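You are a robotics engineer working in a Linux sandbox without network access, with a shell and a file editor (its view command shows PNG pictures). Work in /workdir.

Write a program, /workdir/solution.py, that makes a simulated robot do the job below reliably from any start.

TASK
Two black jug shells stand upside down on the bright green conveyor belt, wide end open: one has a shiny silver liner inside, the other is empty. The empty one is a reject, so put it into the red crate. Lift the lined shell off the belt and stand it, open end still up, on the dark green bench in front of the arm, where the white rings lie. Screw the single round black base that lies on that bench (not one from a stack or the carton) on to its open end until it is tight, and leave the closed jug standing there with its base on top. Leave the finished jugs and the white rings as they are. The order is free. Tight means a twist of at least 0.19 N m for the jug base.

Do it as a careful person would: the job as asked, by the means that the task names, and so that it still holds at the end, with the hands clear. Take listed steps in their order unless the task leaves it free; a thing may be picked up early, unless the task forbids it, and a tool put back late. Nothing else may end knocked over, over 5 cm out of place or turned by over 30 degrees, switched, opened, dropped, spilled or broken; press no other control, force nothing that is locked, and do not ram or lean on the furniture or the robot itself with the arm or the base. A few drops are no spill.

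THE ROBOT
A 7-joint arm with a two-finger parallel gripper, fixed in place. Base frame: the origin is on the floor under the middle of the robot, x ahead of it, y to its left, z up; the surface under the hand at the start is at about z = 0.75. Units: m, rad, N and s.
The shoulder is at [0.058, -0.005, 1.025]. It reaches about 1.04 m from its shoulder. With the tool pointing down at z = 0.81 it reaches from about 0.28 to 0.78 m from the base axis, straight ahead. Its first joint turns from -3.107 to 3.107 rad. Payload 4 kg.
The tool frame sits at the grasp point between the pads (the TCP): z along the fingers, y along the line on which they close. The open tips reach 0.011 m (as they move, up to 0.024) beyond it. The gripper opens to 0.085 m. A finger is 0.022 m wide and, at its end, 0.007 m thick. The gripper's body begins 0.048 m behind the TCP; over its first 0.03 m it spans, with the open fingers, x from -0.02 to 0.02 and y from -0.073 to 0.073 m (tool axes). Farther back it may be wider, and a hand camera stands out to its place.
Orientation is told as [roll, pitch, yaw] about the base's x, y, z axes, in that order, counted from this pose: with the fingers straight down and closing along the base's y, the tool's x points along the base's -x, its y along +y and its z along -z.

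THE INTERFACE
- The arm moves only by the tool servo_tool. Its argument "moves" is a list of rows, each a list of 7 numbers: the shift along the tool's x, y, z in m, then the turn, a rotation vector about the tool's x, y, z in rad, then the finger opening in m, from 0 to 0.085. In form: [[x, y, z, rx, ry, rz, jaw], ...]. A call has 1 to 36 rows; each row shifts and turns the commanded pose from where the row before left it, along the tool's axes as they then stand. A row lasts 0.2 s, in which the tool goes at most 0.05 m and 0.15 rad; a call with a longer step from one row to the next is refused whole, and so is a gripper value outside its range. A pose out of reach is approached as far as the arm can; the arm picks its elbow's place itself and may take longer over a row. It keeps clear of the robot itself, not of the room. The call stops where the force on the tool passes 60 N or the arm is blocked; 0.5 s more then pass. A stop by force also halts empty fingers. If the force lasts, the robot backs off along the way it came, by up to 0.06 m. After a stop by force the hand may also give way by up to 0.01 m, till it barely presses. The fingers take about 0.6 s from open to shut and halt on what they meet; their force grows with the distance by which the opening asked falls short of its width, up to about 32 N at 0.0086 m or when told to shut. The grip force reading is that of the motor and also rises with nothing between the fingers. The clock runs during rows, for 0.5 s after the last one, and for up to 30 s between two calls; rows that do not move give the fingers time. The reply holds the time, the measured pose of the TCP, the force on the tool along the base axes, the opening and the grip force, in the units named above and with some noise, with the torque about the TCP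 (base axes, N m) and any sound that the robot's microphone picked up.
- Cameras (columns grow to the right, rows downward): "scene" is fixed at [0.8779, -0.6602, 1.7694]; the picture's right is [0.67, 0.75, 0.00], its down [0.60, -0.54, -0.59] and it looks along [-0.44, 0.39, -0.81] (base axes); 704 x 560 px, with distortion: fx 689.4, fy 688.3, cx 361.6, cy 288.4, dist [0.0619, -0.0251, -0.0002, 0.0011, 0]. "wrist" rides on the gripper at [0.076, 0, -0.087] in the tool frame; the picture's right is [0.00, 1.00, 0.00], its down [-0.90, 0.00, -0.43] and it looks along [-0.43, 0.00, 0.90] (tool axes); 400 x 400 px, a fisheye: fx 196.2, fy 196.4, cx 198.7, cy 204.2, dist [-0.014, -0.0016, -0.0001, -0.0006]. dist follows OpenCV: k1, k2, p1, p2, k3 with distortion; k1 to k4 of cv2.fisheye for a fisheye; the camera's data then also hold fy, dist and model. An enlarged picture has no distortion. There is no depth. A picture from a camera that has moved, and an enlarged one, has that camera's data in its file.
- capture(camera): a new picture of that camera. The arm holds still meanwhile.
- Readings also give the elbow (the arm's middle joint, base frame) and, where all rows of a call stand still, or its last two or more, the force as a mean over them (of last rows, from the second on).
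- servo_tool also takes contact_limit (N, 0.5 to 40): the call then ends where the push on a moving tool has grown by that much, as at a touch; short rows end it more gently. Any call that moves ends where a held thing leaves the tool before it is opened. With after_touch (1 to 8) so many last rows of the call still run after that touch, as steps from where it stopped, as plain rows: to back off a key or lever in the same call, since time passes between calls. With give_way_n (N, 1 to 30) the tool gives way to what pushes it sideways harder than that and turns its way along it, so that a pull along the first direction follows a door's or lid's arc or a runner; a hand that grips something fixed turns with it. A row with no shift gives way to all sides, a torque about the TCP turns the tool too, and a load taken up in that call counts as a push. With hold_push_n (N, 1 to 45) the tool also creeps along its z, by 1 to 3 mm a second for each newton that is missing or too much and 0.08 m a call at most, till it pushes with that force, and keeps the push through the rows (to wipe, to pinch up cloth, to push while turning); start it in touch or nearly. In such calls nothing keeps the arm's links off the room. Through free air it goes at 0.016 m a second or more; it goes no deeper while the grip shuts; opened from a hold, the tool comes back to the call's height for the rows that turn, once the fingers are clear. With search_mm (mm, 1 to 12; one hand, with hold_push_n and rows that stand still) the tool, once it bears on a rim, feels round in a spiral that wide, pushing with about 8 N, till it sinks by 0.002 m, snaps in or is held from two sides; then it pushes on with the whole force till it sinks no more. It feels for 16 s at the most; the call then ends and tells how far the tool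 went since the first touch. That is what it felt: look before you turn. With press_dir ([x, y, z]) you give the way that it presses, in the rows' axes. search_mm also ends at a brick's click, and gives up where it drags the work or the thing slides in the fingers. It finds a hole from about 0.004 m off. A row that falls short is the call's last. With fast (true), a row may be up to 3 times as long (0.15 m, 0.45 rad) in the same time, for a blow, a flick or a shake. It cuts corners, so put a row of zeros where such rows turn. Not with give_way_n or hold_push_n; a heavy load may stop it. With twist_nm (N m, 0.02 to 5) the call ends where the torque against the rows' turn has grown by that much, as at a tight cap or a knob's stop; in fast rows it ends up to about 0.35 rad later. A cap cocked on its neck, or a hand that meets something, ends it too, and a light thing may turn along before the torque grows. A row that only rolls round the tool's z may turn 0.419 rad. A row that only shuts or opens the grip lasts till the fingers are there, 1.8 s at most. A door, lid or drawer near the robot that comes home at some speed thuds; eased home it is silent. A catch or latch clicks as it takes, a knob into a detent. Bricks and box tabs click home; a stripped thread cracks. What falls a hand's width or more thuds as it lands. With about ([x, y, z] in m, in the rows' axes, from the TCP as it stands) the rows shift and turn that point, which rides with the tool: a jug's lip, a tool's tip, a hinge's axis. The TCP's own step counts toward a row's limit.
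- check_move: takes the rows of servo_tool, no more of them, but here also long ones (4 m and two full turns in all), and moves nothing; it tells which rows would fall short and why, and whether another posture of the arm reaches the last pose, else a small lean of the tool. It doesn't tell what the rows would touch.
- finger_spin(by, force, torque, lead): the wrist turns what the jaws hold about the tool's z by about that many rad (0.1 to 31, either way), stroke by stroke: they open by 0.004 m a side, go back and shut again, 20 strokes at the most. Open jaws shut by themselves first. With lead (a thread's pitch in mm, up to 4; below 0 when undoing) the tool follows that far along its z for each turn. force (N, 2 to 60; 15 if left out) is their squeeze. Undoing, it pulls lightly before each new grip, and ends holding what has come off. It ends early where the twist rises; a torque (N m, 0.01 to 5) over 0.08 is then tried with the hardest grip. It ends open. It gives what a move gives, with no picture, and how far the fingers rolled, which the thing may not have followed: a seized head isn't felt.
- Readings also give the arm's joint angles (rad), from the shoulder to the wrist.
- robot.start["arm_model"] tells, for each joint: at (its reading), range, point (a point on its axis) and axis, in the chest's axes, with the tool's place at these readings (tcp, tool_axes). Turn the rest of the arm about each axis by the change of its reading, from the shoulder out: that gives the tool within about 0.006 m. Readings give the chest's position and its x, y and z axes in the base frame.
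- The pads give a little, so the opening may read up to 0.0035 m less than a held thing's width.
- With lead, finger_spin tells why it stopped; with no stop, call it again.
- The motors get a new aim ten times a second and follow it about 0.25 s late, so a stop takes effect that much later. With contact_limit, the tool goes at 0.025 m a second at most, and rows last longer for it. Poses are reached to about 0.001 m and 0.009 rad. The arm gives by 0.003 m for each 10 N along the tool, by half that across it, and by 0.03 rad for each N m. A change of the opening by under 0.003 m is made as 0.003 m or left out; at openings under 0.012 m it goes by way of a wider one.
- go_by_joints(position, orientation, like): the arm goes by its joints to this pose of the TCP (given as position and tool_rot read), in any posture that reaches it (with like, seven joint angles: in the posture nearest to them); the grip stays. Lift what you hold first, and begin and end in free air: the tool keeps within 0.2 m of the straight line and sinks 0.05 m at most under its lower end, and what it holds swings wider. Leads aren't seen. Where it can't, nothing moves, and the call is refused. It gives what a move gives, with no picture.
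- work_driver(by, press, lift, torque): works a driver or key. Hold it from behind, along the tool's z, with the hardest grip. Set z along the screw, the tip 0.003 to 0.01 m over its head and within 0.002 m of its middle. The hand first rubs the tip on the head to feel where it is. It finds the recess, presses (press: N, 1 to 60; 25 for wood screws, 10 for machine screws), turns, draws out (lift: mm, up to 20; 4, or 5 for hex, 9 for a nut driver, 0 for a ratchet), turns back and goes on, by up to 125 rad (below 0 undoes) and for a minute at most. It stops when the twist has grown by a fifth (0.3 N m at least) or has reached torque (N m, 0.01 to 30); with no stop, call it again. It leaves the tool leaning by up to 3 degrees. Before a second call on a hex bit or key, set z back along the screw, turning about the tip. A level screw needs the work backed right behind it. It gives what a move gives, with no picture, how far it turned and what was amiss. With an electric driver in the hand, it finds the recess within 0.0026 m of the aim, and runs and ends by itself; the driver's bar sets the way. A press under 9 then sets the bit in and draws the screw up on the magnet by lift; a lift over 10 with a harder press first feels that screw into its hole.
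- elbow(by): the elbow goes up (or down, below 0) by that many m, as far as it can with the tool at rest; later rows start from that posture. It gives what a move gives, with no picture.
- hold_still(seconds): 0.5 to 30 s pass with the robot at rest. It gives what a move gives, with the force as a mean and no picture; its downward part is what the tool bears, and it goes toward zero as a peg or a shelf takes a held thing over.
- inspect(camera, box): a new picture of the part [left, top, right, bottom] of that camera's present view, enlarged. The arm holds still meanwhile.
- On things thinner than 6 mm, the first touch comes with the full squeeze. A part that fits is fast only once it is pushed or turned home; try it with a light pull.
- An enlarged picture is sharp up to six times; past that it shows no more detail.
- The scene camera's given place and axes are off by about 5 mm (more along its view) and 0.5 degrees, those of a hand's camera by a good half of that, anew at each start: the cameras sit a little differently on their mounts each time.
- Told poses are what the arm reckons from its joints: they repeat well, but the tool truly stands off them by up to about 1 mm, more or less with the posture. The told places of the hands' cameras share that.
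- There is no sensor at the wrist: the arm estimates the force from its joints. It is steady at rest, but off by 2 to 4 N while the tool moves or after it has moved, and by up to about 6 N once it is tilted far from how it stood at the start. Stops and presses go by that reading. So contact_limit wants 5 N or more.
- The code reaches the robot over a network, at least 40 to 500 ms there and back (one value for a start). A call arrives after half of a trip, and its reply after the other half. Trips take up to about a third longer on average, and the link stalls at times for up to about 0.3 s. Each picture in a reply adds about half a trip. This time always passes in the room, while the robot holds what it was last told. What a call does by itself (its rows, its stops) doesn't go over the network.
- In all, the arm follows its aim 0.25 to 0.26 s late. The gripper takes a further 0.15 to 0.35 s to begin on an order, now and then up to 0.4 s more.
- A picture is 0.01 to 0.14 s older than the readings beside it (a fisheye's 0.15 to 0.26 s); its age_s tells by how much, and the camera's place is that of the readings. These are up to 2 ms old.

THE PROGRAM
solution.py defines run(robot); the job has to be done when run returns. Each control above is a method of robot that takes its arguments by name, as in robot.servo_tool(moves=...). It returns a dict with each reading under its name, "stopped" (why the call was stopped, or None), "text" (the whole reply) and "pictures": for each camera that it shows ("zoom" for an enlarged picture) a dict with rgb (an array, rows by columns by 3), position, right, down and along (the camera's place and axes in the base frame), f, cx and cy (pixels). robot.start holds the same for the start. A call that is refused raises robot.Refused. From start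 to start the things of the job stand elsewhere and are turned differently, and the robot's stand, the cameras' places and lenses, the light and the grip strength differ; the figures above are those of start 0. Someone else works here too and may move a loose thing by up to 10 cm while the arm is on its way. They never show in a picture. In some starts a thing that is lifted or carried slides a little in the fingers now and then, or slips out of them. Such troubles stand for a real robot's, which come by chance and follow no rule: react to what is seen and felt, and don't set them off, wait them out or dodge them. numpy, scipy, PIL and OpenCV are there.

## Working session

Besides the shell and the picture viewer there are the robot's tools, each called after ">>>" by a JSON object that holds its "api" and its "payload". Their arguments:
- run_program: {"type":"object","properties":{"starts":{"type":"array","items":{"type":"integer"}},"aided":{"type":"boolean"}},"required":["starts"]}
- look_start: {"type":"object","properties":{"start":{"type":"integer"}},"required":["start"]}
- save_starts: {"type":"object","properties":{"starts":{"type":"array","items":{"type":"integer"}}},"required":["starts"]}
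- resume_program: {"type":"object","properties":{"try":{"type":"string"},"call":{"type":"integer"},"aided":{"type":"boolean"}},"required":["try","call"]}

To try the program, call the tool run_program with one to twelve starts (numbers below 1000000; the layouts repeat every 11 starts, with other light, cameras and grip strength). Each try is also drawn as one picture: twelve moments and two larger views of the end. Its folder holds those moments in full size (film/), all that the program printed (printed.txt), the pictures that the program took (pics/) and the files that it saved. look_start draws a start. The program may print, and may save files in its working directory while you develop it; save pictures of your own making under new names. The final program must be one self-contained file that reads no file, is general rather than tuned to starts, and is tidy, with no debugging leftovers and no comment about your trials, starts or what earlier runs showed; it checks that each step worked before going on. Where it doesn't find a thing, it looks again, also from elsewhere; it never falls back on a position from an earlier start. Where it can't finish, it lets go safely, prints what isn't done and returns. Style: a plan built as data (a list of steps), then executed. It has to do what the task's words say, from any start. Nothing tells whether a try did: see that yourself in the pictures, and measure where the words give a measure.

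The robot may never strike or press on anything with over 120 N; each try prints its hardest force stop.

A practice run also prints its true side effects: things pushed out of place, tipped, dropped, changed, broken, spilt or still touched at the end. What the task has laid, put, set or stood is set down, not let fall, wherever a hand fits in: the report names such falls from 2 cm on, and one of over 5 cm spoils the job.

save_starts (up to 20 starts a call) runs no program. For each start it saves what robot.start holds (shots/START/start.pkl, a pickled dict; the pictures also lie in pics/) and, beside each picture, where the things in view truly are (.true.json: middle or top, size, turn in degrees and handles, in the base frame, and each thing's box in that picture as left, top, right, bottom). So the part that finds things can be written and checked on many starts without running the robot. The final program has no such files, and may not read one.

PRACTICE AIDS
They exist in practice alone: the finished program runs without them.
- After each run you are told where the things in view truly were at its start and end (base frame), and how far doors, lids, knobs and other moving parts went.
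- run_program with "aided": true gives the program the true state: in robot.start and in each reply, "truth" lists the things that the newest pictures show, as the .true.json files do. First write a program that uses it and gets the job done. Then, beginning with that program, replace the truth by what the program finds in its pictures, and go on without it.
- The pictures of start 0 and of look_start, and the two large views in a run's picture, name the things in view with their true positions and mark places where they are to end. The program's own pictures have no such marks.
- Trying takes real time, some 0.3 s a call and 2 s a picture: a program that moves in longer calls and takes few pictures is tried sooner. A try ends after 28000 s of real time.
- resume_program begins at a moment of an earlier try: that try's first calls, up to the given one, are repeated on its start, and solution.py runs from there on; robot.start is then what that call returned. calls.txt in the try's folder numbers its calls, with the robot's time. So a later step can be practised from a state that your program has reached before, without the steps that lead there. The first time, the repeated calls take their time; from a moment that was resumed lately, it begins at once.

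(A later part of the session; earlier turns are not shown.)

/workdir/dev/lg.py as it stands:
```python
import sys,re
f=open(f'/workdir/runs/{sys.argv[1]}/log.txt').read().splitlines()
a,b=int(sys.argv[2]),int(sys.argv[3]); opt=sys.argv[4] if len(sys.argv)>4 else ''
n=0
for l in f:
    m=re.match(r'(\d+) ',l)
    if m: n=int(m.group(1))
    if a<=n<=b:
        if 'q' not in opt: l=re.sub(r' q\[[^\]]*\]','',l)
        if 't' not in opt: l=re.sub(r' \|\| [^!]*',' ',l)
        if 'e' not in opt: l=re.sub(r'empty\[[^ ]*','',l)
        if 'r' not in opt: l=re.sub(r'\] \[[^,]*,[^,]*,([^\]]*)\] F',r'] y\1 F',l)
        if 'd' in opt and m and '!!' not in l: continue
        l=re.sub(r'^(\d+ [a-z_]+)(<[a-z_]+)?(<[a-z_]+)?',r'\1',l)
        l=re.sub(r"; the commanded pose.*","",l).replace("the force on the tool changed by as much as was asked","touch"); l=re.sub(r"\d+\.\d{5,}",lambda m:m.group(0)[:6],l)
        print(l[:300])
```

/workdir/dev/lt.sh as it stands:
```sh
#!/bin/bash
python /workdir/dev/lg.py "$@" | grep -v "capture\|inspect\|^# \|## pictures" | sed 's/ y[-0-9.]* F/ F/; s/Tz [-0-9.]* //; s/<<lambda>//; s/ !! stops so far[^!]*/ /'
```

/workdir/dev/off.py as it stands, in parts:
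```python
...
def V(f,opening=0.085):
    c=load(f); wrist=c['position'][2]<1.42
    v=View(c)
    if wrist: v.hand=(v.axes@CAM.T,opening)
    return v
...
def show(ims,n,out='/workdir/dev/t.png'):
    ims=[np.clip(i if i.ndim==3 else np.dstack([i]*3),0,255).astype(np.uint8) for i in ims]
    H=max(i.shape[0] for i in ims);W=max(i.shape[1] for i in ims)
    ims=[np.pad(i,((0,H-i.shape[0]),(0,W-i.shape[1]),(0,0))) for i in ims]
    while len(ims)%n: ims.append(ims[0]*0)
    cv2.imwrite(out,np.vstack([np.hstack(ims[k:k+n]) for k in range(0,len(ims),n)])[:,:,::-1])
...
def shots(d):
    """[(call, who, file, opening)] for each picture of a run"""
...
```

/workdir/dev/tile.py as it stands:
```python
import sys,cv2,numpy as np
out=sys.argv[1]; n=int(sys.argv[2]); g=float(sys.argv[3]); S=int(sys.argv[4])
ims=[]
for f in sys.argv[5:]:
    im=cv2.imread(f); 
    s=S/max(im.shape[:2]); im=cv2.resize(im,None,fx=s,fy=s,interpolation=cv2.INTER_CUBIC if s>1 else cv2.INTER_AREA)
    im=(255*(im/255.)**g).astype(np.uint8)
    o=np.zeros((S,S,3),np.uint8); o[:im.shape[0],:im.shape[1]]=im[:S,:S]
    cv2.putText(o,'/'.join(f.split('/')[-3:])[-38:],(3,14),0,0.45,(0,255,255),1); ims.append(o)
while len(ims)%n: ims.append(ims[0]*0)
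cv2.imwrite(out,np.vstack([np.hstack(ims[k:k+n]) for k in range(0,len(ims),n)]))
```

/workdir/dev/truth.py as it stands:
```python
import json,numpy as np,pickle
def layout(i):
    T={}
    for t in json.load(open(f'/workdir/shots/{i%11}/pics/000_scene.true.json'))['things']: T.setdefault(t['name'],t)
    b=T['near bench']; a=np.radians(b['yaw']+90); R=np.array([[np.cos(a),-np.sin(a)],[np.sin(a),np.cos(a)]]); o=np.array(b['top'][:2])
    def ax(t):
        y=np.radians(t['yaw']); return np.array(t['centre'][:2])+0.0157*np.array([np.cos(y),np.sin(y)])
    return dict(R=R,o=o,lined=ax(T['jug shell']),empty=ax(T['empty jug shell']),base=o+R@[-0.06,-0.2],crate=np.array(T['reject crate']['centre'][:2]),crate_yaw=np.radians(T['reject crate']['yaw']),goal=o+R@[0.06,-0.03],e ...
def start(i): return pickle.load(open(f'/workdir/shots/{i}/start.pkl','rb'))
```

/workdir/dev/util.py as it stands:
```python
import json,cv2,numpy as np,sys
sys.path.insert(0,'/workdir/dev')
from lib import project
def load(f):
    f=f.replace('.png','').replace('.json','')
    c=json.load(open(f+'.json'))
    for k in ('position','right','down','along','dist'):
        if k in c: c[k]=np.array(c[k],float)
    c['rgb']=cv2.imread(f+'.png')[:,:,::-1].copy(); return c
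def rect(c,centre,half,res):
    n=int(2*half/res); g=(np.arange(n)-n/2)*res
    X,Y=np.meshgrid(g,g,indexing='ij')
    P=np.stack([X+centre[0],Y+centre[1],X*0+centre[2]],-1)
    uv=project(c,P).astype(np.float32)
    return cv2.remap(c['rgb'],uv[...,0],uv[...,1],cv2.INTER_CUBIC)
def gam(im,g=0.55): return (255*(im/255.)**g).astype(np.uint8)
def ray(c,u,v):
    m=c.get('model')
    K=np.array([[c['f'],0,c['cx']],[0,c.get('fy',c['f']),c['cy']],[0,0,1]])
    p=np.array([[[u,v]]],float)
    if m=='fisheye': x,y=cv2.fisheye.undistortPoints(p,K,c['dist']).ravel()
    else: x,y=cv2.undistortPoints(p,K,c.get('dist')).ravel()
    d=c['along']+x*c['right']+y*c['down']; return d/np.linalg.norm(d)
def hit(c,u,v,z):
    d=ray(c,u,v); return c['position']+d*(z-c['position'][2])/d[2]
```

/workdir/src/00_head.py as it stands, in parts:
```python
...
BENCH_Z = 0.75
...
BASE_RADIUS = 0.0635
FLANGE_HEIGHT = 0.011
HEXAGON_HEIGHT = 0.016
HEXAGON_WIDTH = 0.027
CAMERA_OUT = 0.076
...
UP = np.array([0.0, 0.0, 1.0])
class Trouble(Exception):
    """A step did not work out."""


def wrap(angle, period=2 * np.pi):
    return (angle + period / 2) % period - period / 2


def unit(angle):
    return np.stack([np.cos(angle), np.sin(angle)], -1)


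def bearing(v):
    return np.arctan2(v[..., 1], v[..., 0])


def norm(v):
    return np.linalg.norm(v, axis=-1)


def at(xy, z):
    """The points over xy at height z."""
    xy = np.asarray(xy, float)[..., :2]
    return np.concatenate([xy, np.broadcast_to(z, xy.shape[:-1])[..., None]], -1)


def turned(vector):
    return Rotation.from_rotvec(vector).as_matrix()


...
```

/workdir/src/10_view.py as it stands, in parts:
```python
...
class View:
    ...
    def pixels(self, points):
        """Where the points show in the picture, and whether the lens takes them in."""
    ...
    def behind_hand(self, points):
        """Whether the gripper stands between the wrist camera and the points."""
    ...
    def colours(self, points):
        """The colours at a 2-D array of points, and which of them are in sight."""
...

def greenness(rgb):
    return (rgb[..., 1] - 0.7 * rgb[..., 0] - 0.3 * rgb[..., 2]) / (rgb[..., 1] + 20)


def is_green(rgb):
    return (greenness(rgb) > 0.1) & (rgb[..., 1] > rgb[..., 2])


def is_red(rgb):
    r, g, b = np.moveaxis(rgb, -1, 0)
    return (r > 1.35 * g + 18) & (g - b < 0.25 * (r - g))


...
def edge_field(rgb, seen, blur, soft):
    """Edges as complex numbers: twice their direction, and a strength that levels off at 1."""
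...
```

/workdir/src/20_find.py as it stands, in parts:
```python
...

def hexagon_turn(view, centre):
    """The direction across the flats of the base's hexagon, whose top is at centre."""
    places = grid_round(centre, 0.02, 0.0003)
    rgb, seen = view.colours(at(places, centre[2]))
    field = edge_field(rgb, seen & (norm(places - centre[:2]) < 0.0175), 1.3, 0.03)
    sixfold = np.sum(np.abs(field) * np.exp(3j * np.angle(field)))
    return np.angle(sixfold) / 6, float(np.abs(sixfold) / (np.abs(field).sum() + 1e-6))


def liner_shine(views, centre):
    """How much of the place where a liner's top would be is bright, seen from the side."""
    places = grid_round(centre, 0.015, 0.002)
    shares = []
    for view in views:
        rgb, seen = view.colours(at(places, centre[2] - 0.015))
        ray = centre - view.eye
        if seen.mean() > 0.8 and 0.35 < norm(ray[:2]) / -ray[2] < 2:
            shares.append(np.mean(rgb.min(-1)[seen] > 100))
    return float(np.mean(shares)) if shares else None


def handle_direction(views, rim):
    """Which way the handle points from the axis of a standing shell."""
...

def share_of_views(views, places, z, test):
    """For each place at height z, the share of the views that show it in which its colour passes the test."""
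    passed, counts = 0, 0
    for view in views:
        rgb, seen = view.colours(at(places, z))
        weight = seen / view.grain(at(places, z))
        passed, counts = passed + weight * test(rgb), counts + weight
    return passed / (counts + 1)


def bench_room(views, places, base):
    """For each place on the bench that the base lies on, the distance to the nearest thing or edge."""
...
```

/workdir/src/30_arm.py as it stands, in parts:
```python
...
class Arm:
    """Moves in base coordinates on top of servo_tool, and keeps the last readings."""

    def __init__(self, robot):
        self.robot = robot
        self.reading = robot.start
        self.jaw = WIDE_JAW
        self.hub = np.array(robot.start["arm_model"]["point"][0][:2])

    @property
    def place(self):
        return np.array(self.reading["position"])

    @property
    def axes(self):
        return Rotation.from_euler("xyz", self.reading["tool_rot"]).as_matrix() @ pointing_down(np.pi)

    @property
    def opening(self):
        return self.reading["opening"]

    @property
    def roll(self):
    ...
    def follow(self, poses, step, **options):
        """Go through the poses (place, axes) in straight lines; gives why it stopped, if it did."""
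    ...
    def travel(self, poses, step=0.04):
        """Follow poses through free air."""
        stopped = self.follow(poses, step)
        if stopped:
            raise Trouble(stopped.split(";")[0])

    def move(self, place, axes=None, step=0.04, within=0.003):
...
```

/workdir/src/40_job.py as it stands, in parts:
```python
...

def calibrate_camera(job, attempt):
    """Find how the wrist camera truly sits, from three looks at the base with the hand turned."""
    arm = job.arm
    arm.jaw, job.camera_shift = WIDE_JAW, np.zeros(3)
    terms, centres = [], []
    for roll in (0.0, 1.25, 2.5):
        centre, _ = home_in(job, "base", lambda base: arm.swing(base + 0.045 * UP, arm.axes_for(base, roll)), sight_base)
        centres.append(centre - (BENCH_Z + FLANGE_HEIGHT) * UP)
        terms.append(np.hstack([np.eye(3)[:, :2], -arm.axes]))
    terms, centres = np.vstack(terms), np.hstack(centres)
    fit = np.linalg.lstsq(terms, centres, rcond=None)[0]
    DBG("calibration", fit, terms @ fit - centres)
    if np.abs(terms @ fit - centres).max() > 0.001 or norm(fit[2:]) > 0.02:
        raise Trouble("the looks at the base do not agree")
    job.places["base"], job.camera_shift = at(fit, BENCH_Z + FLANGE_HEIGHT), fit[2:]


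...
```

```bash
cd /workdir && grep -h "## twists\|## sink" runs/01[68]_start*/log.txt | cut -c1-420; python - <<'EOF'
import pickle
s=pickle.load(open('/workdir/shots/0/start.pkl','rb'))
print(s['arm_model']['range']); print(s.keys())
EOF
dev/lt.sh 018_start5 48 62; dev/lt.sh 018_start5 80 120 t | cut -c1-200
```

```text
## twists [0.12, 0.11, 0.13, 0.33, 0.28, 0.2, 0.19, 0.11, 0.23, 0.26, 0.34, 0.22, 0.2, 0.27, 0.29, 0.31, 0.35] 0.258
## sink 0.0038
## twists [0.03, 0.14, 0.28, 0.37, 0.44, 0.4, 0.34, 0.38, 0.48, 0.43] 0.329
## sink 0.0033
## twists [0.12, 0.15, 0.1, 0.27, 0.35, 0.43, 0.37, 0.52, 0.43, 0.35] 0.309
## sink 0.0038
## twists [0.11, 0.17, 0.28, 0.35, 0.35, 0.41, 0.39, 0.37, 0.43, 0.45] 0.331
## sink 0.0035
## twists [-0.04, -0.07, 0.41, 0.35, 0.38, 0.39, 0.7, 0.36, 0.63, 0.43] 0.354
## sink 0.0036
## twists [0.24, 0.18, 0.23, 0.35, 0.4, 0.44, 0.52, 0.55, 0.41, 0.4] 0.372
## sink 0.0031
## twists [-0.21, -0.11, 0.14, 0.44, 0.33, 0.28, 0.21, 0.25, 0.08, 0.33, 0.23, 0.31] 0.26
## sink 0.0037
[[-3.05433, 3.05433], [-2.19911, 2.19911], [-3.05433, 3.05433], [0.03491, 2.53073], [-3.05433, 3.05433], [-2.04204, 2.04204], [-3.05433, 3.05433]]
dict_keys(['stopped', 'text', 'time_s', 'position', 'tool_rot', 'ft_force', 'wrist_torque', 'opening', 'finger_force', 'joint angles', 'elbow', 'chest position', 'chest axes', 'pictures', 'arm_model'])
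48 set_jaw [2] t86.9 [0.2796,-0.3654,0.9669] F[0.0,0.8,-1.1] o 0.0308 0.1 
49 move [3] t88.2 [0.2795,-0.3649,0.9917] F[-0.6,0.3,-2.1] o 0.0308 0.1 
50 swing<home_in [11] t91.8 [0.2782,-0.3659,0.9878] F[0.1,-0.7,-1.2] o 0.0852 0.0 
## base [0.2792, -0.3654] 0.474 [0.2787, -0.366, 0.9442] 0.4778
52 move [1] t92.7 [0.2791,-0.3662,0.9661] F[0.1,0.2,-1.6] o 0.0852 0.0 
53 feel [6,7.0] t94.6 [0.2789,-0.3659,0.9601] F[-0.7,1.0,-0.3] o 0.0852 0.2 !! stopped in row 6: touch
54 spin [27,12] t103.0 [0.28,-0.3673,0.9569] F[0.5,1.0,13.1] o 0.0861 1.5 
55 ease_off [6] t104.8 [0.2784,-0.3661,0.9798] F[1.7,-0.4,-0.9] o 0.0852 0.0 
56 swing<home_in [36] t112.6 [0.2784,-0.3659,0.9865] F[-0.8,0.2,-1.3] o 0.0852 0.0 
57 swing<home_in [5] t114.1 [0.2783,-0.3659,0.9881] F[-0.3,-0.8,-2.2] o 0.0852 0.0 
## base [0.2787, -0.364] 0.4839 [0.2793, -0.3673, 0.9411] 0.4556
59 move [1] t115.1 [0.2795,-0.3676,0.9623] F[-0.8,0.2,-2.1] o 0.0852 0.1 
60 feel [6,7.0] t116.9 [0.2798,-0.3671,0.9574] F[-1.6,0.7,-0.3] o 0.0852 0.6 !! stopped in row 6: touch
61 screw_base [5,33] t118.5 [0.2805,-0.3673,0.9567] F[-4.2,6.1,33.4] o 0.0861 1.3 
62 spin [3,33] t119.7 [0.2806,-0.3673,0.9566] F[-4.6,4.2,30.4] o 0.0861 1.5 
80 swing [13] t144.7 [0.6254,-0.3385,0.9919] F[-0.5,-0.7,-1.0] o 0.0237 0.1 ||  jug s[0.267,-0.367,0.845]-15/0 jug b[0.283,-0.371,0.938]-174/0
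## rim [0.688, -0.347] 0.5613 [0.6896, -0.3461, 0.9444] 0.55
82 move [1] t145.6 [0.6278,-0.3422,0.9794] F[0.3,1.2,-0.7] o 0.0237 0.0 ||  jug s[0.267,-0.367,0.845]-15/0 jug b[0.283,-0.371,0.938]-174/0
83 feel [14,9.0] t149.0 [0.6292,-0.3417,0.9126] F[-0.6,0.6,-0.7] o 0.0237 0.0 ||  jug s[0.267,-0.367,0.845]-15/0 jug b[0.283,-0.371,0.938]-174/0
84 set_jaw [2] t150.4 [0.6289,-0.3418,0.9122] F[-0.8,0.0,-0.6] o 0.0036 33.4 ||  jug s[0.267,-0.367,0.845]-15/0 jug b[0.283,-0.371,0.938]-174/0
85 move [6] t152.2 [0.6299,-0.342,0.938] F[-1.1,0.3,-2.3] o 0.0036 33.8 ||  jug s[0.267,-0.367,0.845]-15/0 jug b[0.283,-0.371,0.938]-174/0
## in hand [-0.0034, 0.0012, -0.0005] 0.1944 0.0036
87 move [10] t154.9 [0.4534,-0.3842,0.9376] F[-0.8,0.8,-1.6] o 0.0036 33.9 ||  jug s[0.267,-0.367,0.845]-15/0 jug b[0.283,-0.371,0.938]-174/0
88 crate_shell [16] t159.4 [0.5367,0.0005,1.0893] F[-1.5,0.1,-3.0] o 0.0036 34.0 ||  jug s[0.267,-0.367,0.845]-15/0
90 feel [32,7.0] t166.7 [0.5365,-0.0008,0.9327] F[-0.2,0.4,-2.2] o 0.0036 33.9 ||  jug s[0.267,-0.367,0.845]-15/0 jug b[0.283,-0.371,0.938]-174/0
91 feel [11,7.0] t169.5 [0.5364,0.0015,0.9131] F[-0.6,1.4,2.6] o 0.0036 33.6 ||  jug s[0.267,-0.367,0.845]-15/0
## set down [0.0002, 0.0001, 0.0009]
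92 set_jaw [2] t171.5 [0.5364,0.0015,0.9132] F[0.2,1.3,-0.7] o 0.0241 0.1 ||  jug s[0.267,-0.367,0.845]-15/0
93 move [6] t174.0 [0.5372,0.0024,1.0168] F[0.5,1.2,-0.8] o 0.0241 0.1 ||  jug s[0.267,-0.367,0.845]-15/0
94 move [1] t174.8 [0.5367,0.0009,1.0199] F[1.0,1.0,-0.8] o 0.0241 0.1 ||  jug s[0.267,-0.367,0.845]-15/0
## rim [0.59, 0.032] 0.7132 [0.5901, 0.0322, 0.9438] 0.6556
96 swing [6] t176.7 [0.4601,0.0014,1.1208] F[-0.9,1.5,-0.6] o 0.0241 0.1 ||  jug s[0.267,-0.367,0.845]-15/0
97 swing [10] t179.3 [0.3703,-0.1834,1.1898] F[0.1,0.3,-0.6] o 0.0241 0.1 ||  jug s[0.267,-0.367,0.845]-15/0 jug b[0.283,-0.371,0.938]-174/0
```

```bash
cd /workdir && cat > dev/t2.py <<'EOF'
exec(open('/workdir/dev/off.py').read())
for d in sorted(glob.glob('/workdir/runs/01[1568]_start*')):
    if not os.path.exists(d+'/log.txt'): continue
    c=[s for s in shots(d) if 'survey' in s[1]]
    s=int(d.split('start')[1]); lay=layout(s)
    T={t['name']:t for t in json.load(open(f'/workdir/shots/{s%11}/pics/000_scene.true.json'))['things']} if 0 else None
    import json
    T={t['name']:t for t in json.load(open(f'/workdir/shots/{s%11}/pics/000_scene.true.json'))['things']}
    vs=[V(x[2]) for x in c]
    if not vs: continue
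    h=handle_direction(vs,at(lay['lined'],0.943))
    print(s,len(vs),round(np.degrees(wrap(h-np.radians(T['jug shell']['yaw']+180)))),'bench',round(np.degrees(wrap(h-bearing(lay['R'][:,0])))),end=' | ')
EOF
python dev/t2.py
```

```text
0 5 5 bench -115 | 1 5 0 bench -120 | 3 5 0 bench -120 | 6 5 -1 bench -121 | 0 5 5 bench -115 | 1 5 2 bench -118 | 4 5 4 bench -116 | 6 5 -1 bench -121 | 0 5 5 bench -115 | 10 5 0 bench -120 | 5 5 3 bench -117 | 6 5 -1 bench -121 | 8 5 1 bench -119 | 9 5 -2 bench -122 | 
```

```bash
cd /workdir && cat > dev/t3.py <<'EOF'
exec(open('/workdir/dev/off.py').read())
for r in ('019_start6','017_start6'):
    print(r,[(s[0],s[2][-13:],s[3]) for s in shots(r)])
    print([l[l.find('||'):] for l in open(f'/workdir/runs/{r}/log.txt').read().splitlines() if '||' in l][-1:])
EOF
python dev/t3.py; python dev/tile.py dev/t.png 4 0.6 380 $(ls runs/017_start6/pics/*.png | tail -8)
```

```text
019_start6 [(3, '078_wrist.png', 0.0853), (4, '/079_zoom.png', 0.0853), (6, '082_wrist.png', 0.0853), (7, '/083_zoom.png', 0.0853), (9, '085_wrist.png', 0.0853), (10, '/086_zoom.png', 0.0853), (12, '089_wrist.png', 0.0853), (13, '/090_zoom.png', 0.0853), (15, '092_wrist.png', 0.0853), (16, '/093_zoom.png', 0.0853)]
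['|| empty[0.68,-0.346,0.848]-135/0 jug s[0.19,-0.363,0.845]-10/0 jug b[0.211,-0.373,0.944]30/18']
017_start6 [(2, '/131_zoom.png', 0.0239), (5, '133_wrist.png', 0.0848), (6, '/134_zoom.png', 0.0848), (8, '136_wrist.png', 0.0848), (9, '/137_zoom.png', 0.0848), (11, '139_wrist.png', 0.0848), (12, '/141_zoom.png', 0.0848)]
['|| empty[0.798,-0.37,0.805]-103/82 jug s[0.195,-0.366,0.845]-46/0 jug b[0.206,-0.378,0.938]165/0']
```

View /workdir/dev/t.png

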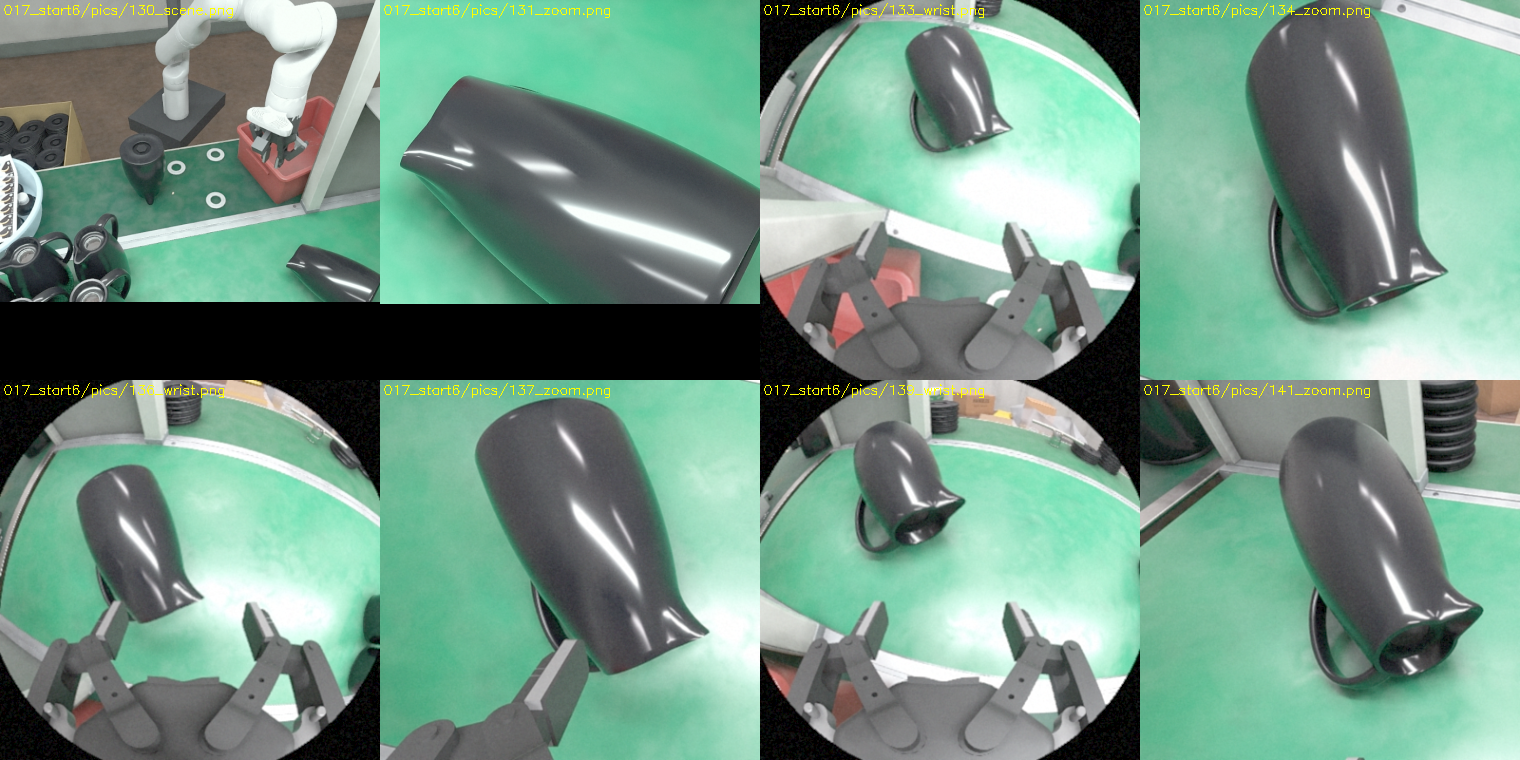

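```bash
cd /workdir && python -c "import scipy,numpy,cv2;print(scipy.__version__,numpy.__version__,cv2.__version__)"; nproc; cat > dev/fit.py <<'EOF'
def sideways(axis):
    """Two unit vectors across an axis; the first is level."""
    first = np.cross(axis + [1e-6, 0, 0], UP)
    first /= norm(first)[..., None]
    return first, np.cross(first, axis)

def circle(centre, axis, radius, count=60):
    """Points and tangents of circles round axes."""
    first, second = (v[..., None, :] for v in sideways(axis))
    cos, sin = unit(np.linspace(0, 2 * np.pi, count, endpoint=False)).T[..., None]
    return centre[..., None, :] + radius * (cos * first + sin * second), cos * second - sin * first

class Edges:
    def __init__(self, view, near, blur):
        self.view = view
        per_m = view.camera["f"] / norm(near - view.eye)
        field = edge_field(view.rgb, True, max(0.0005 * per_m, 0.8), 20 / per_m)
        sigma = blur * per_m
        self.field = cv2.GaussianBlur(np.dstack([field.real, field.imag]).astype(np.float32), (0, 0), sigma) * max(blur / 0.0008, 1)

    def along(self, points, tangents):
        u, v, taken = self.view.pixels(points)
        next_u, next_v, _ = self.view.pixels(points + 0.001 * tangents)
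        twice = 2 * np.arctan2(next_u - u, next_v - v)
        field = cv2.remap(self.field, u.astype(np.float32), v.astype(np.float32), cv2.INTER_LINEAR)
        return -(field * unit(twice)).sum(-1) * (taken & ~self.view.behind_hand(points))

def best_values(score, guess, spans):
    fit = optimize.differential_evolution(lambda values: -score(values.T), np.column_stack([guess - spans, guess + spans]), 
        popsize=30, maxiter=70, seed=0, polish=False, vectorized=True, updating="deferred", tol=0.001, strategy="randtobest1bin", recombination=0.9)
    return fit.x, -fit.fun

def normal_of(t):
    n = at(t, 1.0); return n / norm(n)[..., None]
EOF
cat > dev/t4.py <<'EOF'
exec(open('/workdir/dev/off.py').read()); exec(open('/workdir/dev/fit.py').read())
S=shots('019_start6')
def VV(s,shift):
    v=V(s[2],s[3]); 
    return v
shift=np.array([0.0033,0.0031,-0.0043])
vs=[]
for w,z in zip(S[::2],S[1::2]):
    a=V(w[2],w[3]); b=V(z[2],z[3]); b.hand=a.hand
    for v in (a,b): v.eye=v.eye+a.hand[0]@shift
    vs.append((a,b))
rim=np.array([0.2054,-0.3673,0.94])
def fit(views,extra=False):
    g=np.array([*rim,0,0,0.026,0.005]); sp=np.array([0.06,0.06,0.025,0.6,0.6,1e-6,1e-6])
    for blur in (0.003,0.0008):
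        E=[Edges(v,rim,blur) for v in views]
        def score(x):
            n=normal_of(x[:,3:5]); 
            a=circle(x[:,:3],n,BASE_RADIUS); b=circle(x[:,:3]+x[:,6:7]*n,n,x[:,5,None,None],30)
            return np.mean([e.along(*c).mean(-1) for e in E for c in (a,b)],0)
        g,s=best_values(score,g,sp); sp=np.array([0.006,0.006,0.008,0.12,0.12,0.003*extra+1e-6,0.006*extra+1e-6])
        print(g,round(np.degrees(np.arctan(norm(g[3:5]))),1),round(s,3))
    return g
t=time.time()
g=fit([v[1] for v in vs[1:]],True); print(time.time()-t)
ims=[]
for a,b in vs[1:]:
    im=gam(b.rgb).copy(); n=normal_of(g[3:5])
    for c,r in ((g[:3],BASE_RADIUS),(g[:3]+g[6]*n,g[5])):
        u,v,_=b.pixels(circle(c,n,r)[0])
        for x,y in zip(u,v): cv2.circle(im,(int(round(x)),int(round(y))),1,(255,0,0),-1)
    ims.append(im)
print(ims[0].shape)
show(ims,2)
EOF
python dev/t4.py
```

```text
1.16.1 2.3.5 4.12.0
2
[ 0.2098 -0.3736  0.9437 -0.129   0.1962  0.026   0.005 ] 13.2 1.763
[ 0.2097 -0.3733  0.9466 -0.1744  0.2705  0.0268  0.0014] 17.8 0.752
0.8197479248046875
(400, 400, 3)
```

View /workdir/dev/t.png

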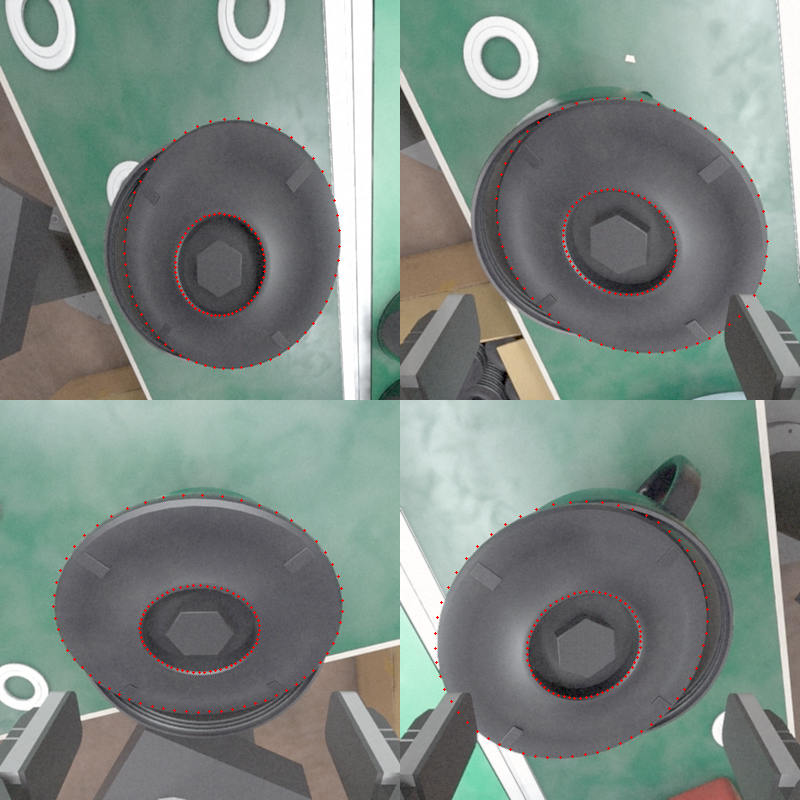

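```bash
cd /workdir && cat >> dev/fit.py <<'EOF'

def hexagon(centre, axis, turn, width=HEXAGON_WIDTH):
    first, second = sideways(axis)
    cos, sin = np.moveaxis(unit(turn[:, None] + np.repeat(np.arange(6), 5) * np.pi / 3), -1, 0)[..., None]
    out, along = cos * first + sin * second, cos * second - sin * first
    return centre[:, None] + width * (out / 2 + np.tile(np.linspace(-0.22, 0.22, 5), 6)[:, None] * along), along
EOF
cat > dev/t5.py <<'EOF'
exec(open('/workdir/dev/off.py').read()); exec(open('/workdir/dev/fit.py').read())
for d in sorted(glob.glob('/workdir/runs/01[68]_start*')):
    S=[s for s in shots(d) if 'calibrate' in s[1]][-3:]
    cal=[l for l in open(d+'/log.txt') if l.startswith('## calibration')][-1]; cal=np.array(eval(cal[15:cal.find(']')+1]))
    vs=[V(s[2]) for s in S]
    for v in vs: v.eye=v.eye+v.hand[0]@cal[2:]
    c=at(cal,0.761)
    g=np.array([*c,0,0,0.026,0.003]); sp=np.array([0.02,0.02,0.02,0.3,0.3,1e-6,1e-6])
    for blur in (0.003,0.0008):
        E=[Edges(v,c,blur) for v in vs]
        def score(x):
            n=normal_of(x[:,3:5]); 
            a=circle(x[:,:3],n,BASE_RADIUS); b=circle(x[:,:3]+x[:,6:7]*n,n,x[:,5,None,None],30)
            return np.mean([e.along(*c).mean(-1) for e in E for c in (a,b)],0)
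        g,s=best_values(score,g,sp); sp=np.array([0.006,0.006,0.008,0.12,0.12,0.003,0.006])
    n=normal_of(g[3:5]); E=[Edges(v,c,0.0005) for v in vs]
    h,s2=best_values(lambda x:np.mean([e.along(*hexagon(x[:,:3],n,x[:,3],x[:,4,None,None])).mean(-1) for e in E],0),np.array([*(g[:3]+0.004*n),0,0.027]),np.array([0.003,0.003,0.005,np.pi/5,0.002]))
    print(d[-11:],np.round((g[:3]-c)*1000,1),'tilt',round(np.degrees(norm(g[3:5])),1),np.round(g[5:]*1000,1),round(s,2),'hex',np.round((h[:3]-c)*1000,1),round(np.degrees(h[3])),round(h[4]*1000,1),round(s2,2))
EOF
python dev/t5.py
```

```text
/016_start0 [-0.  -0.  -0.6] tilt 0.6 [26.8  1. ] 0.69 hex [0.1 0.1 1.4] 15 26.1 0.82
/016_start1 [ 0.1 -0.1 -1.3] tilt 0.8 [27.   1.4] 0.73 hex [ 0.1 -0.   0.8] 16 26.3 0.83
/016_start4 [ 0.3  0.  -0.7] tilt 0.5 [26.9  0.6] 0.71 hex [0.1 0.2 0.7] -21 26.3 0.81
/016_start6 [ 0.2 -0.  -1.1] tilt 0.8 [26.8  1. ] 0.71 hex [0.2 0.1 1.1] 18 26.2 0.85
/018_start0 [ 0.1 -0.  -0.9] tilt 0.3 [26.8  1.3] 0.69 hex [ 0.2 -0.   1.4] 2 26.2 0.84
018_start10 [ 0.  -0.  -0.4] tilt 0.7 [26.8  0.3] 0.72 hex [0.1 0.  0.9] -13 26.3 0.83
/018_start5 [ 0.1 -0.  -1.2] tilt 0.7 [26.9  1. ] 0.73 hex [0.2 0.1 0.9] 25 26.2 0.89
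/018_start6 [ 0.1  0.  -0.5] tilt 1.1 [26.8  0.5] 0.72 hex [0.2 0.1 1.4] 17 26.1 0.84
/018_start8 [ 0.3 -0.  -1. ] tilt 0.2 [26.9  0.9] 0.72 hex [0.3 0.1 1. ] -5 26.2 0.88
/018_start9 [ 0.1  0.1 -1. ] tilt 0.4 [26.9  1. ] 0.74 hex [0.1 0.2 1. ] -1 26.2 0.9
```

```bash
cd /workdir && cat > src/25_fit.py <<'EOF'


# ---------------------------------------------------------------- fitting things that may lie aslant

def sideways(axis):
    """Two unit vectors across an axis: a level one, and one that points up."""
    level = np.cross(axis + [1e-6, 0.0, 0.0], UP)
    level /= norm(level)[..., None]
    return level, np.cross(level, axis)


def spokes(first, second, angles):
    """Unit vectors at angles from first towards second, and their tangents."""
    cos, sin, first, second = np.cos(angles)[..., None], np.sin(angles)[..., None], first[:, None], second[:, None]
    return cos * first + sin * second, cos * second - sin * first


class Edges:
    """The blurred edges of a view, read along curves near a point of the room."""

    def __init__(self, view, near, blur):
        self.view = view
        scale = view.camera["f"] / norm(near - view.eye)
        sharp = max(0.0005 * scale, 0.8)
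        field = edge_field(view.rgb, True, sharp, 0.015 / sharp)
        field = np.dstack([field.real, field.imag]).astype(np.float32)
        self.field = cv2.GaussianBlur(field, (0, 0), blur * scale) * np.hypot(1, 0.6 * blur * scale / sharp)

    def along(self, points, tangents):
        u, v, taken = self.view.pixels(points)
        next_u, next_v, _ = self.view.pixels(points + 0.001 * tangents)
        field = cv2.remap(self.field, u.astype(np.float32), v.astype(np.float32), cv2.INTER_LINEAR)
        match = -(field * unit(2 * np.arctan2(next_u - u, next_v - v))).sum(-1)
        return match * (taken & ~self.view.behind_hand(points))


def best_values(score, guess, spans):
    """The values within spans of a guess that score best, and their score."""
    fit = optimize.differential_evolution(lambda values: -score(values.T), np.c_[guess - spans, guess + spans],
                                          strategy="randtobest1bin", recombination=0.9, popsize=30, maxiter=70,
                                          tol=0.001, seed=0, polish=False, vectorized=True, updating="deferred")
    return fit.x, -fit.fun


def base_axes(values):
    """The axes of a base from its two tilts and its turn: x across the hexagon's flats, z out of its top."""
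    return turned(at(values[..., 3:5], 0.0)) @ turned(values[..., 5:] * UP)


def base_curves(values):
    """Points and tangents of the flange, the recess and the hexagon, for rows of place, tilts and turn."""
    centre, (x, y, z) = values[:, None, :3], np.moveaxis(base_axes(values), -1, 0)
    out, around = spokes(x, y, np.linspace(0, 2 * np.pi, 48, endpoint=False))
    flat, side = spokes(x, y, np.repeat(np.arange(6), 5) * np.pi / 3)
    hexagon = HEXAGON_WIDTH * (flat / 2 + np.tile(np.linspace(-0.22, 0.22, 5), 6)[:, None] * side)
    return [(centre + BASE_RADIUS * out - 0.001 * z[:, None], around), (centre + RECESS_RADIUS * out, around),
            (centre + hexagon + 0.001 * z[:, None], side)]


def fit_base(views, guess, span):
    """The middle of a base within span of a guess, its axes, and how clearly its hexagon shows."""
    values = np.array([*guess, 0.0, 0.0, 0.0])
    stages = [(0.003, 2, [span, span, 0.025, 0.55, 0.55, 0.01]),
              (0.0008, 2, [0.006, 0.006, 0.008, 0.15, 0.15, 0.01]),
              (0.0005, 3, [0.002, 0.002, 0.003, 0.04, 0.04, 0.6])]
    for blur, count, spans in stages:
        edges = [Edges(view, guess, blur) for view in views]

        def supports(rows):
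            return np.mean([[e.along(*curve).mean(-1) for e in edges] for curve in base_curves(rows)[:count]], 1)

        values, _ = best_values(lambda rows: supports(rows).mean(0), values, np.array(spans))
    return values[:3], base_axes(values), float(supports(values[None]).min())
EOF
sed -i 's/^HEXAGON_WIDTH = 0.027/RECESS_RADIUS = 0.0268\nHEXAGON_WIDTH = 0.0262/' src/00_head.py
cat > dev/t5.py <<'EOF'
exec(open('/workdir/dev/off.py').read())
def rep(c,A,s,c0): return f"{np.round((c-c0)*1000,1)} {np.degrees(np.arccos(A[2,2])):.1f} {np.degrees(wrap(bearing(A[:,0]),np.pi/3)):.0f} {s:.2f}"
for d in sorted(glob.glob('/workdir/runs/018_start*')):
    S=[s for s in shots(d) if 'calibrate' in s[1]][-3:]
    cal=[l for l in open(d+'/log.txt') if l.startswith('## calibration')][-1]; cal=np.array(eval(cal[15:cal.find(']')+1]))
    vs=[V(s[2]) for s in S]
    for v in vs: v.eye=v.eye+v.hand[0]@cal[2:]
    c=at(cal,0.761); t=time.time()
    print(d[-8:],' | '.join(rep(*fit_base(w,c+[0.01,-0.01,0],0.03),c) for w in (vs[:2],vs[1:])),round(time.time()-t,1))
S=shots('019_start6'); shift=np.array([0.0033,0.0031,-0.0043])
vs=[V(w[2],w[3]) for w in S[::2]]
for v in vs: v.eye=v.eye+v.hand[0]@shift
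rim=np.array([0.2054,-0.3673,0.95])
for i in range(5):
    for j in range(i):
        print(i,j,rep(*fit_base([vs[i],vs[j]],rim,0.06),np.array([0.2097,-0.3733,0.9466])))
EOF
python dev/t5.py
```

```text
8_start0 [ 0.3 -0.1  0.4] 0.6 15 0.64 | [ 0.2 -0.1  0.3] 0.3 16 0.64 1.2
_start10 [ 0.1  0.  -0. ] 0.6 -1 0.69 | [0.1 0.3 0.4] 0.6 -1 0.67 1.5
8_start5 [ 0.3  0.1 -0.3] 0.3 17 0.68 | [ 0.3 -0.1 -0.1] 1.2 14 0.67 1.2
8_start6 [ 0.2 -0.1  0.4] 0.2 13 0.68 | [0.1 0.1 0.3] 0.3 13 0.68 1.3
8_start8 [ 0.4  0.  -0.1] 0.3 14 0.68 | [ 0.3  0.1 -0.1] 0.3 14 0.68 1.3
8_start9 [0.3 0.1 0.1] 0.5 1 0.69 | [0.1 0.1 0.1] 0.6 -1 0.68 1.1
1 0 [ 0.6 -0.7  0. ] 17.2 -1 0.87
2 0 [ 0.4 -0.6  0.1] 17.8 0 0.76
2 1 [ 0.4 -0.6 -0.2] 17.4 0 0.89
3 0 [ 0.6 -0.5  0.6] 18.0 0 0.78
3 1 [ 0.5 -0.2  0.6] 17.5 1 0.89
3 2 [ 0.4 -0.   0.4] 17.8 1 0.80
4 0 [ 1.3 -0.5 -0.8] 17.4 -0 0.77
4 1 [ 0.7 -0.4  0.3] 17.7 1 0.85
4 2 [ 0.6 -0.2  0.5] 18.3 1 0.75
4 3 [ 0.6 -0.1  0.5] 18.0 1 0.77
```

```bash
cd /workdir && mkdir -p dev/old && cp -r src dev/old/src_a && python - <<'EOF'
import re
p='/workdir/src/20_find.py'; s=open(p).read()
a=s.index('def hexagon_turn'); b=s.index('def liner_shine'); s=s[:a]+s[b:]
a=s.index('def share_of_views'); s=s[:a]+'''def bench_room(view, places, base):
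    """For each place on the bench that the base lies on, the distance to the nearest other thing or edge."""
    rgb, seen = view.colours(at(places, BENCH_Z))
    rgb, from_base = cv2.GaussianBlur(rgb, (0, 0), 1), norm(places - base[:2])
    bare = seen & is_green(rgb, 0.045) & (ndimage.white_tophat(rgb[..., 0], 11) < 55)
    patches, _ = ndimage.label(ndimage.binary_opening(bare | (from_base < BASE_RADIUS + 0.015), iterations=2))
    rest, _ = ndimage.label(patches != patches.flat[from_base.argmin()])
    cell = places[1, 0, 0] - places[0, 0, 0]
    specks = np.bincount(rest.ravel()) * cell ** 2 < 0.025 ** 2
    return ndimage.distance_transform_edt((rest == 0) | specks[rest]) * cell
'''
open(p,'w').write(s)
p='/workdir/src/10_view.py'; s=open(p).read()
a=s.index('def greenness'); b=s.index('def is_red')
s=s[:a]+'''def is_green(rgb, least=0.08):
    r, g, b = np.moveaxis(rgb, -1, 0)
    return (g - 0.7 * r - 0.3 * b > least * (g + 20)) & (g > b)


'''+s[b:]
open(p,'w').write(s)
p='/workdir/src/00_head.py'; s=open(p).read()
s=s.replace('HEXAGON_HEIGHT = 0.016\n','').replace('''    """A step did not work out."""
''','''    """A step did not work out."""


class Unseen(Trouble):
    """A thing is not to be seen as expected."""


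class Blocked(Trouble):
    """The arm ran into something."""
''')
open(p,'w').write(s)
p='/workdir/src/30_arm.py'; s=open(p).read()
s=s.replace('''        self.hub =''','''        self.trail = []
        self.hub =''').replace('''        """Follow poses through free air."""
        stopped = self.follow(poses, step)
        if stopped:
            raise Trouble(stopped.split(";")[0])
''','''        """Follow poses through free air, and keep those that were passed."""
        stopped = self.follow(poses, step)
        self.trail += poses[:np.argmin([norm(p - self.place) for p, _ in poses])] if stopped else poses
        if stopped:
            raise (Trouble if self.is_shut else Blocked)(stopped.split(";")[0])
''').replace('''    @property
    def roll(self):''','''    @property
    def is_shut(self):
        return self.opening < 0.0015

    @property
    def roll(self):''')
open(p,'w').write(s)
EOF
grep -h -o "!! stopped[^!]*" runs/01[5689]_start*/log.txt | sed 's/row [0-9]*/row N/; s/[0-9.]* N/X N/g' | cut -c1-140 | sort | uniq -c; grep -h "!! stopped.*left" runs/01[5689]_start*/log.txt | grep -o " o [0-9.]* [0-9.]*" | tr '\n' ' '
```

```text
     53 !! stopped in rowX N: the force on the tool changed by as much as was asked; the commanded pose now lies on the row's line,as far along as t
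     14 !! stopped in rowX N: the force on the tool passed its limit at X N (the readings are from after the stop); the commanded pose is now the me
     18 !! stopped in rowX N: the held thing left the tool; the commanded pose is now the measured one
 o 0.0852 0.1  o 0.0851 0.0  o 0.0 35.5  o 0.0 22.5  o 0.0 23.9  o 0.0 22.9  o 0.0851 0.0  o 0.0 31.6  o 0.0 33.5  o 0.0 25.6  o 0.0851 0.0  o 0.0852 0.0  o 0.0 35.0  o 0.0 33.0  o 0.0 26.0  o 0.0 27.8  o 0.0 26.2  o 0.0851 0.0 
```

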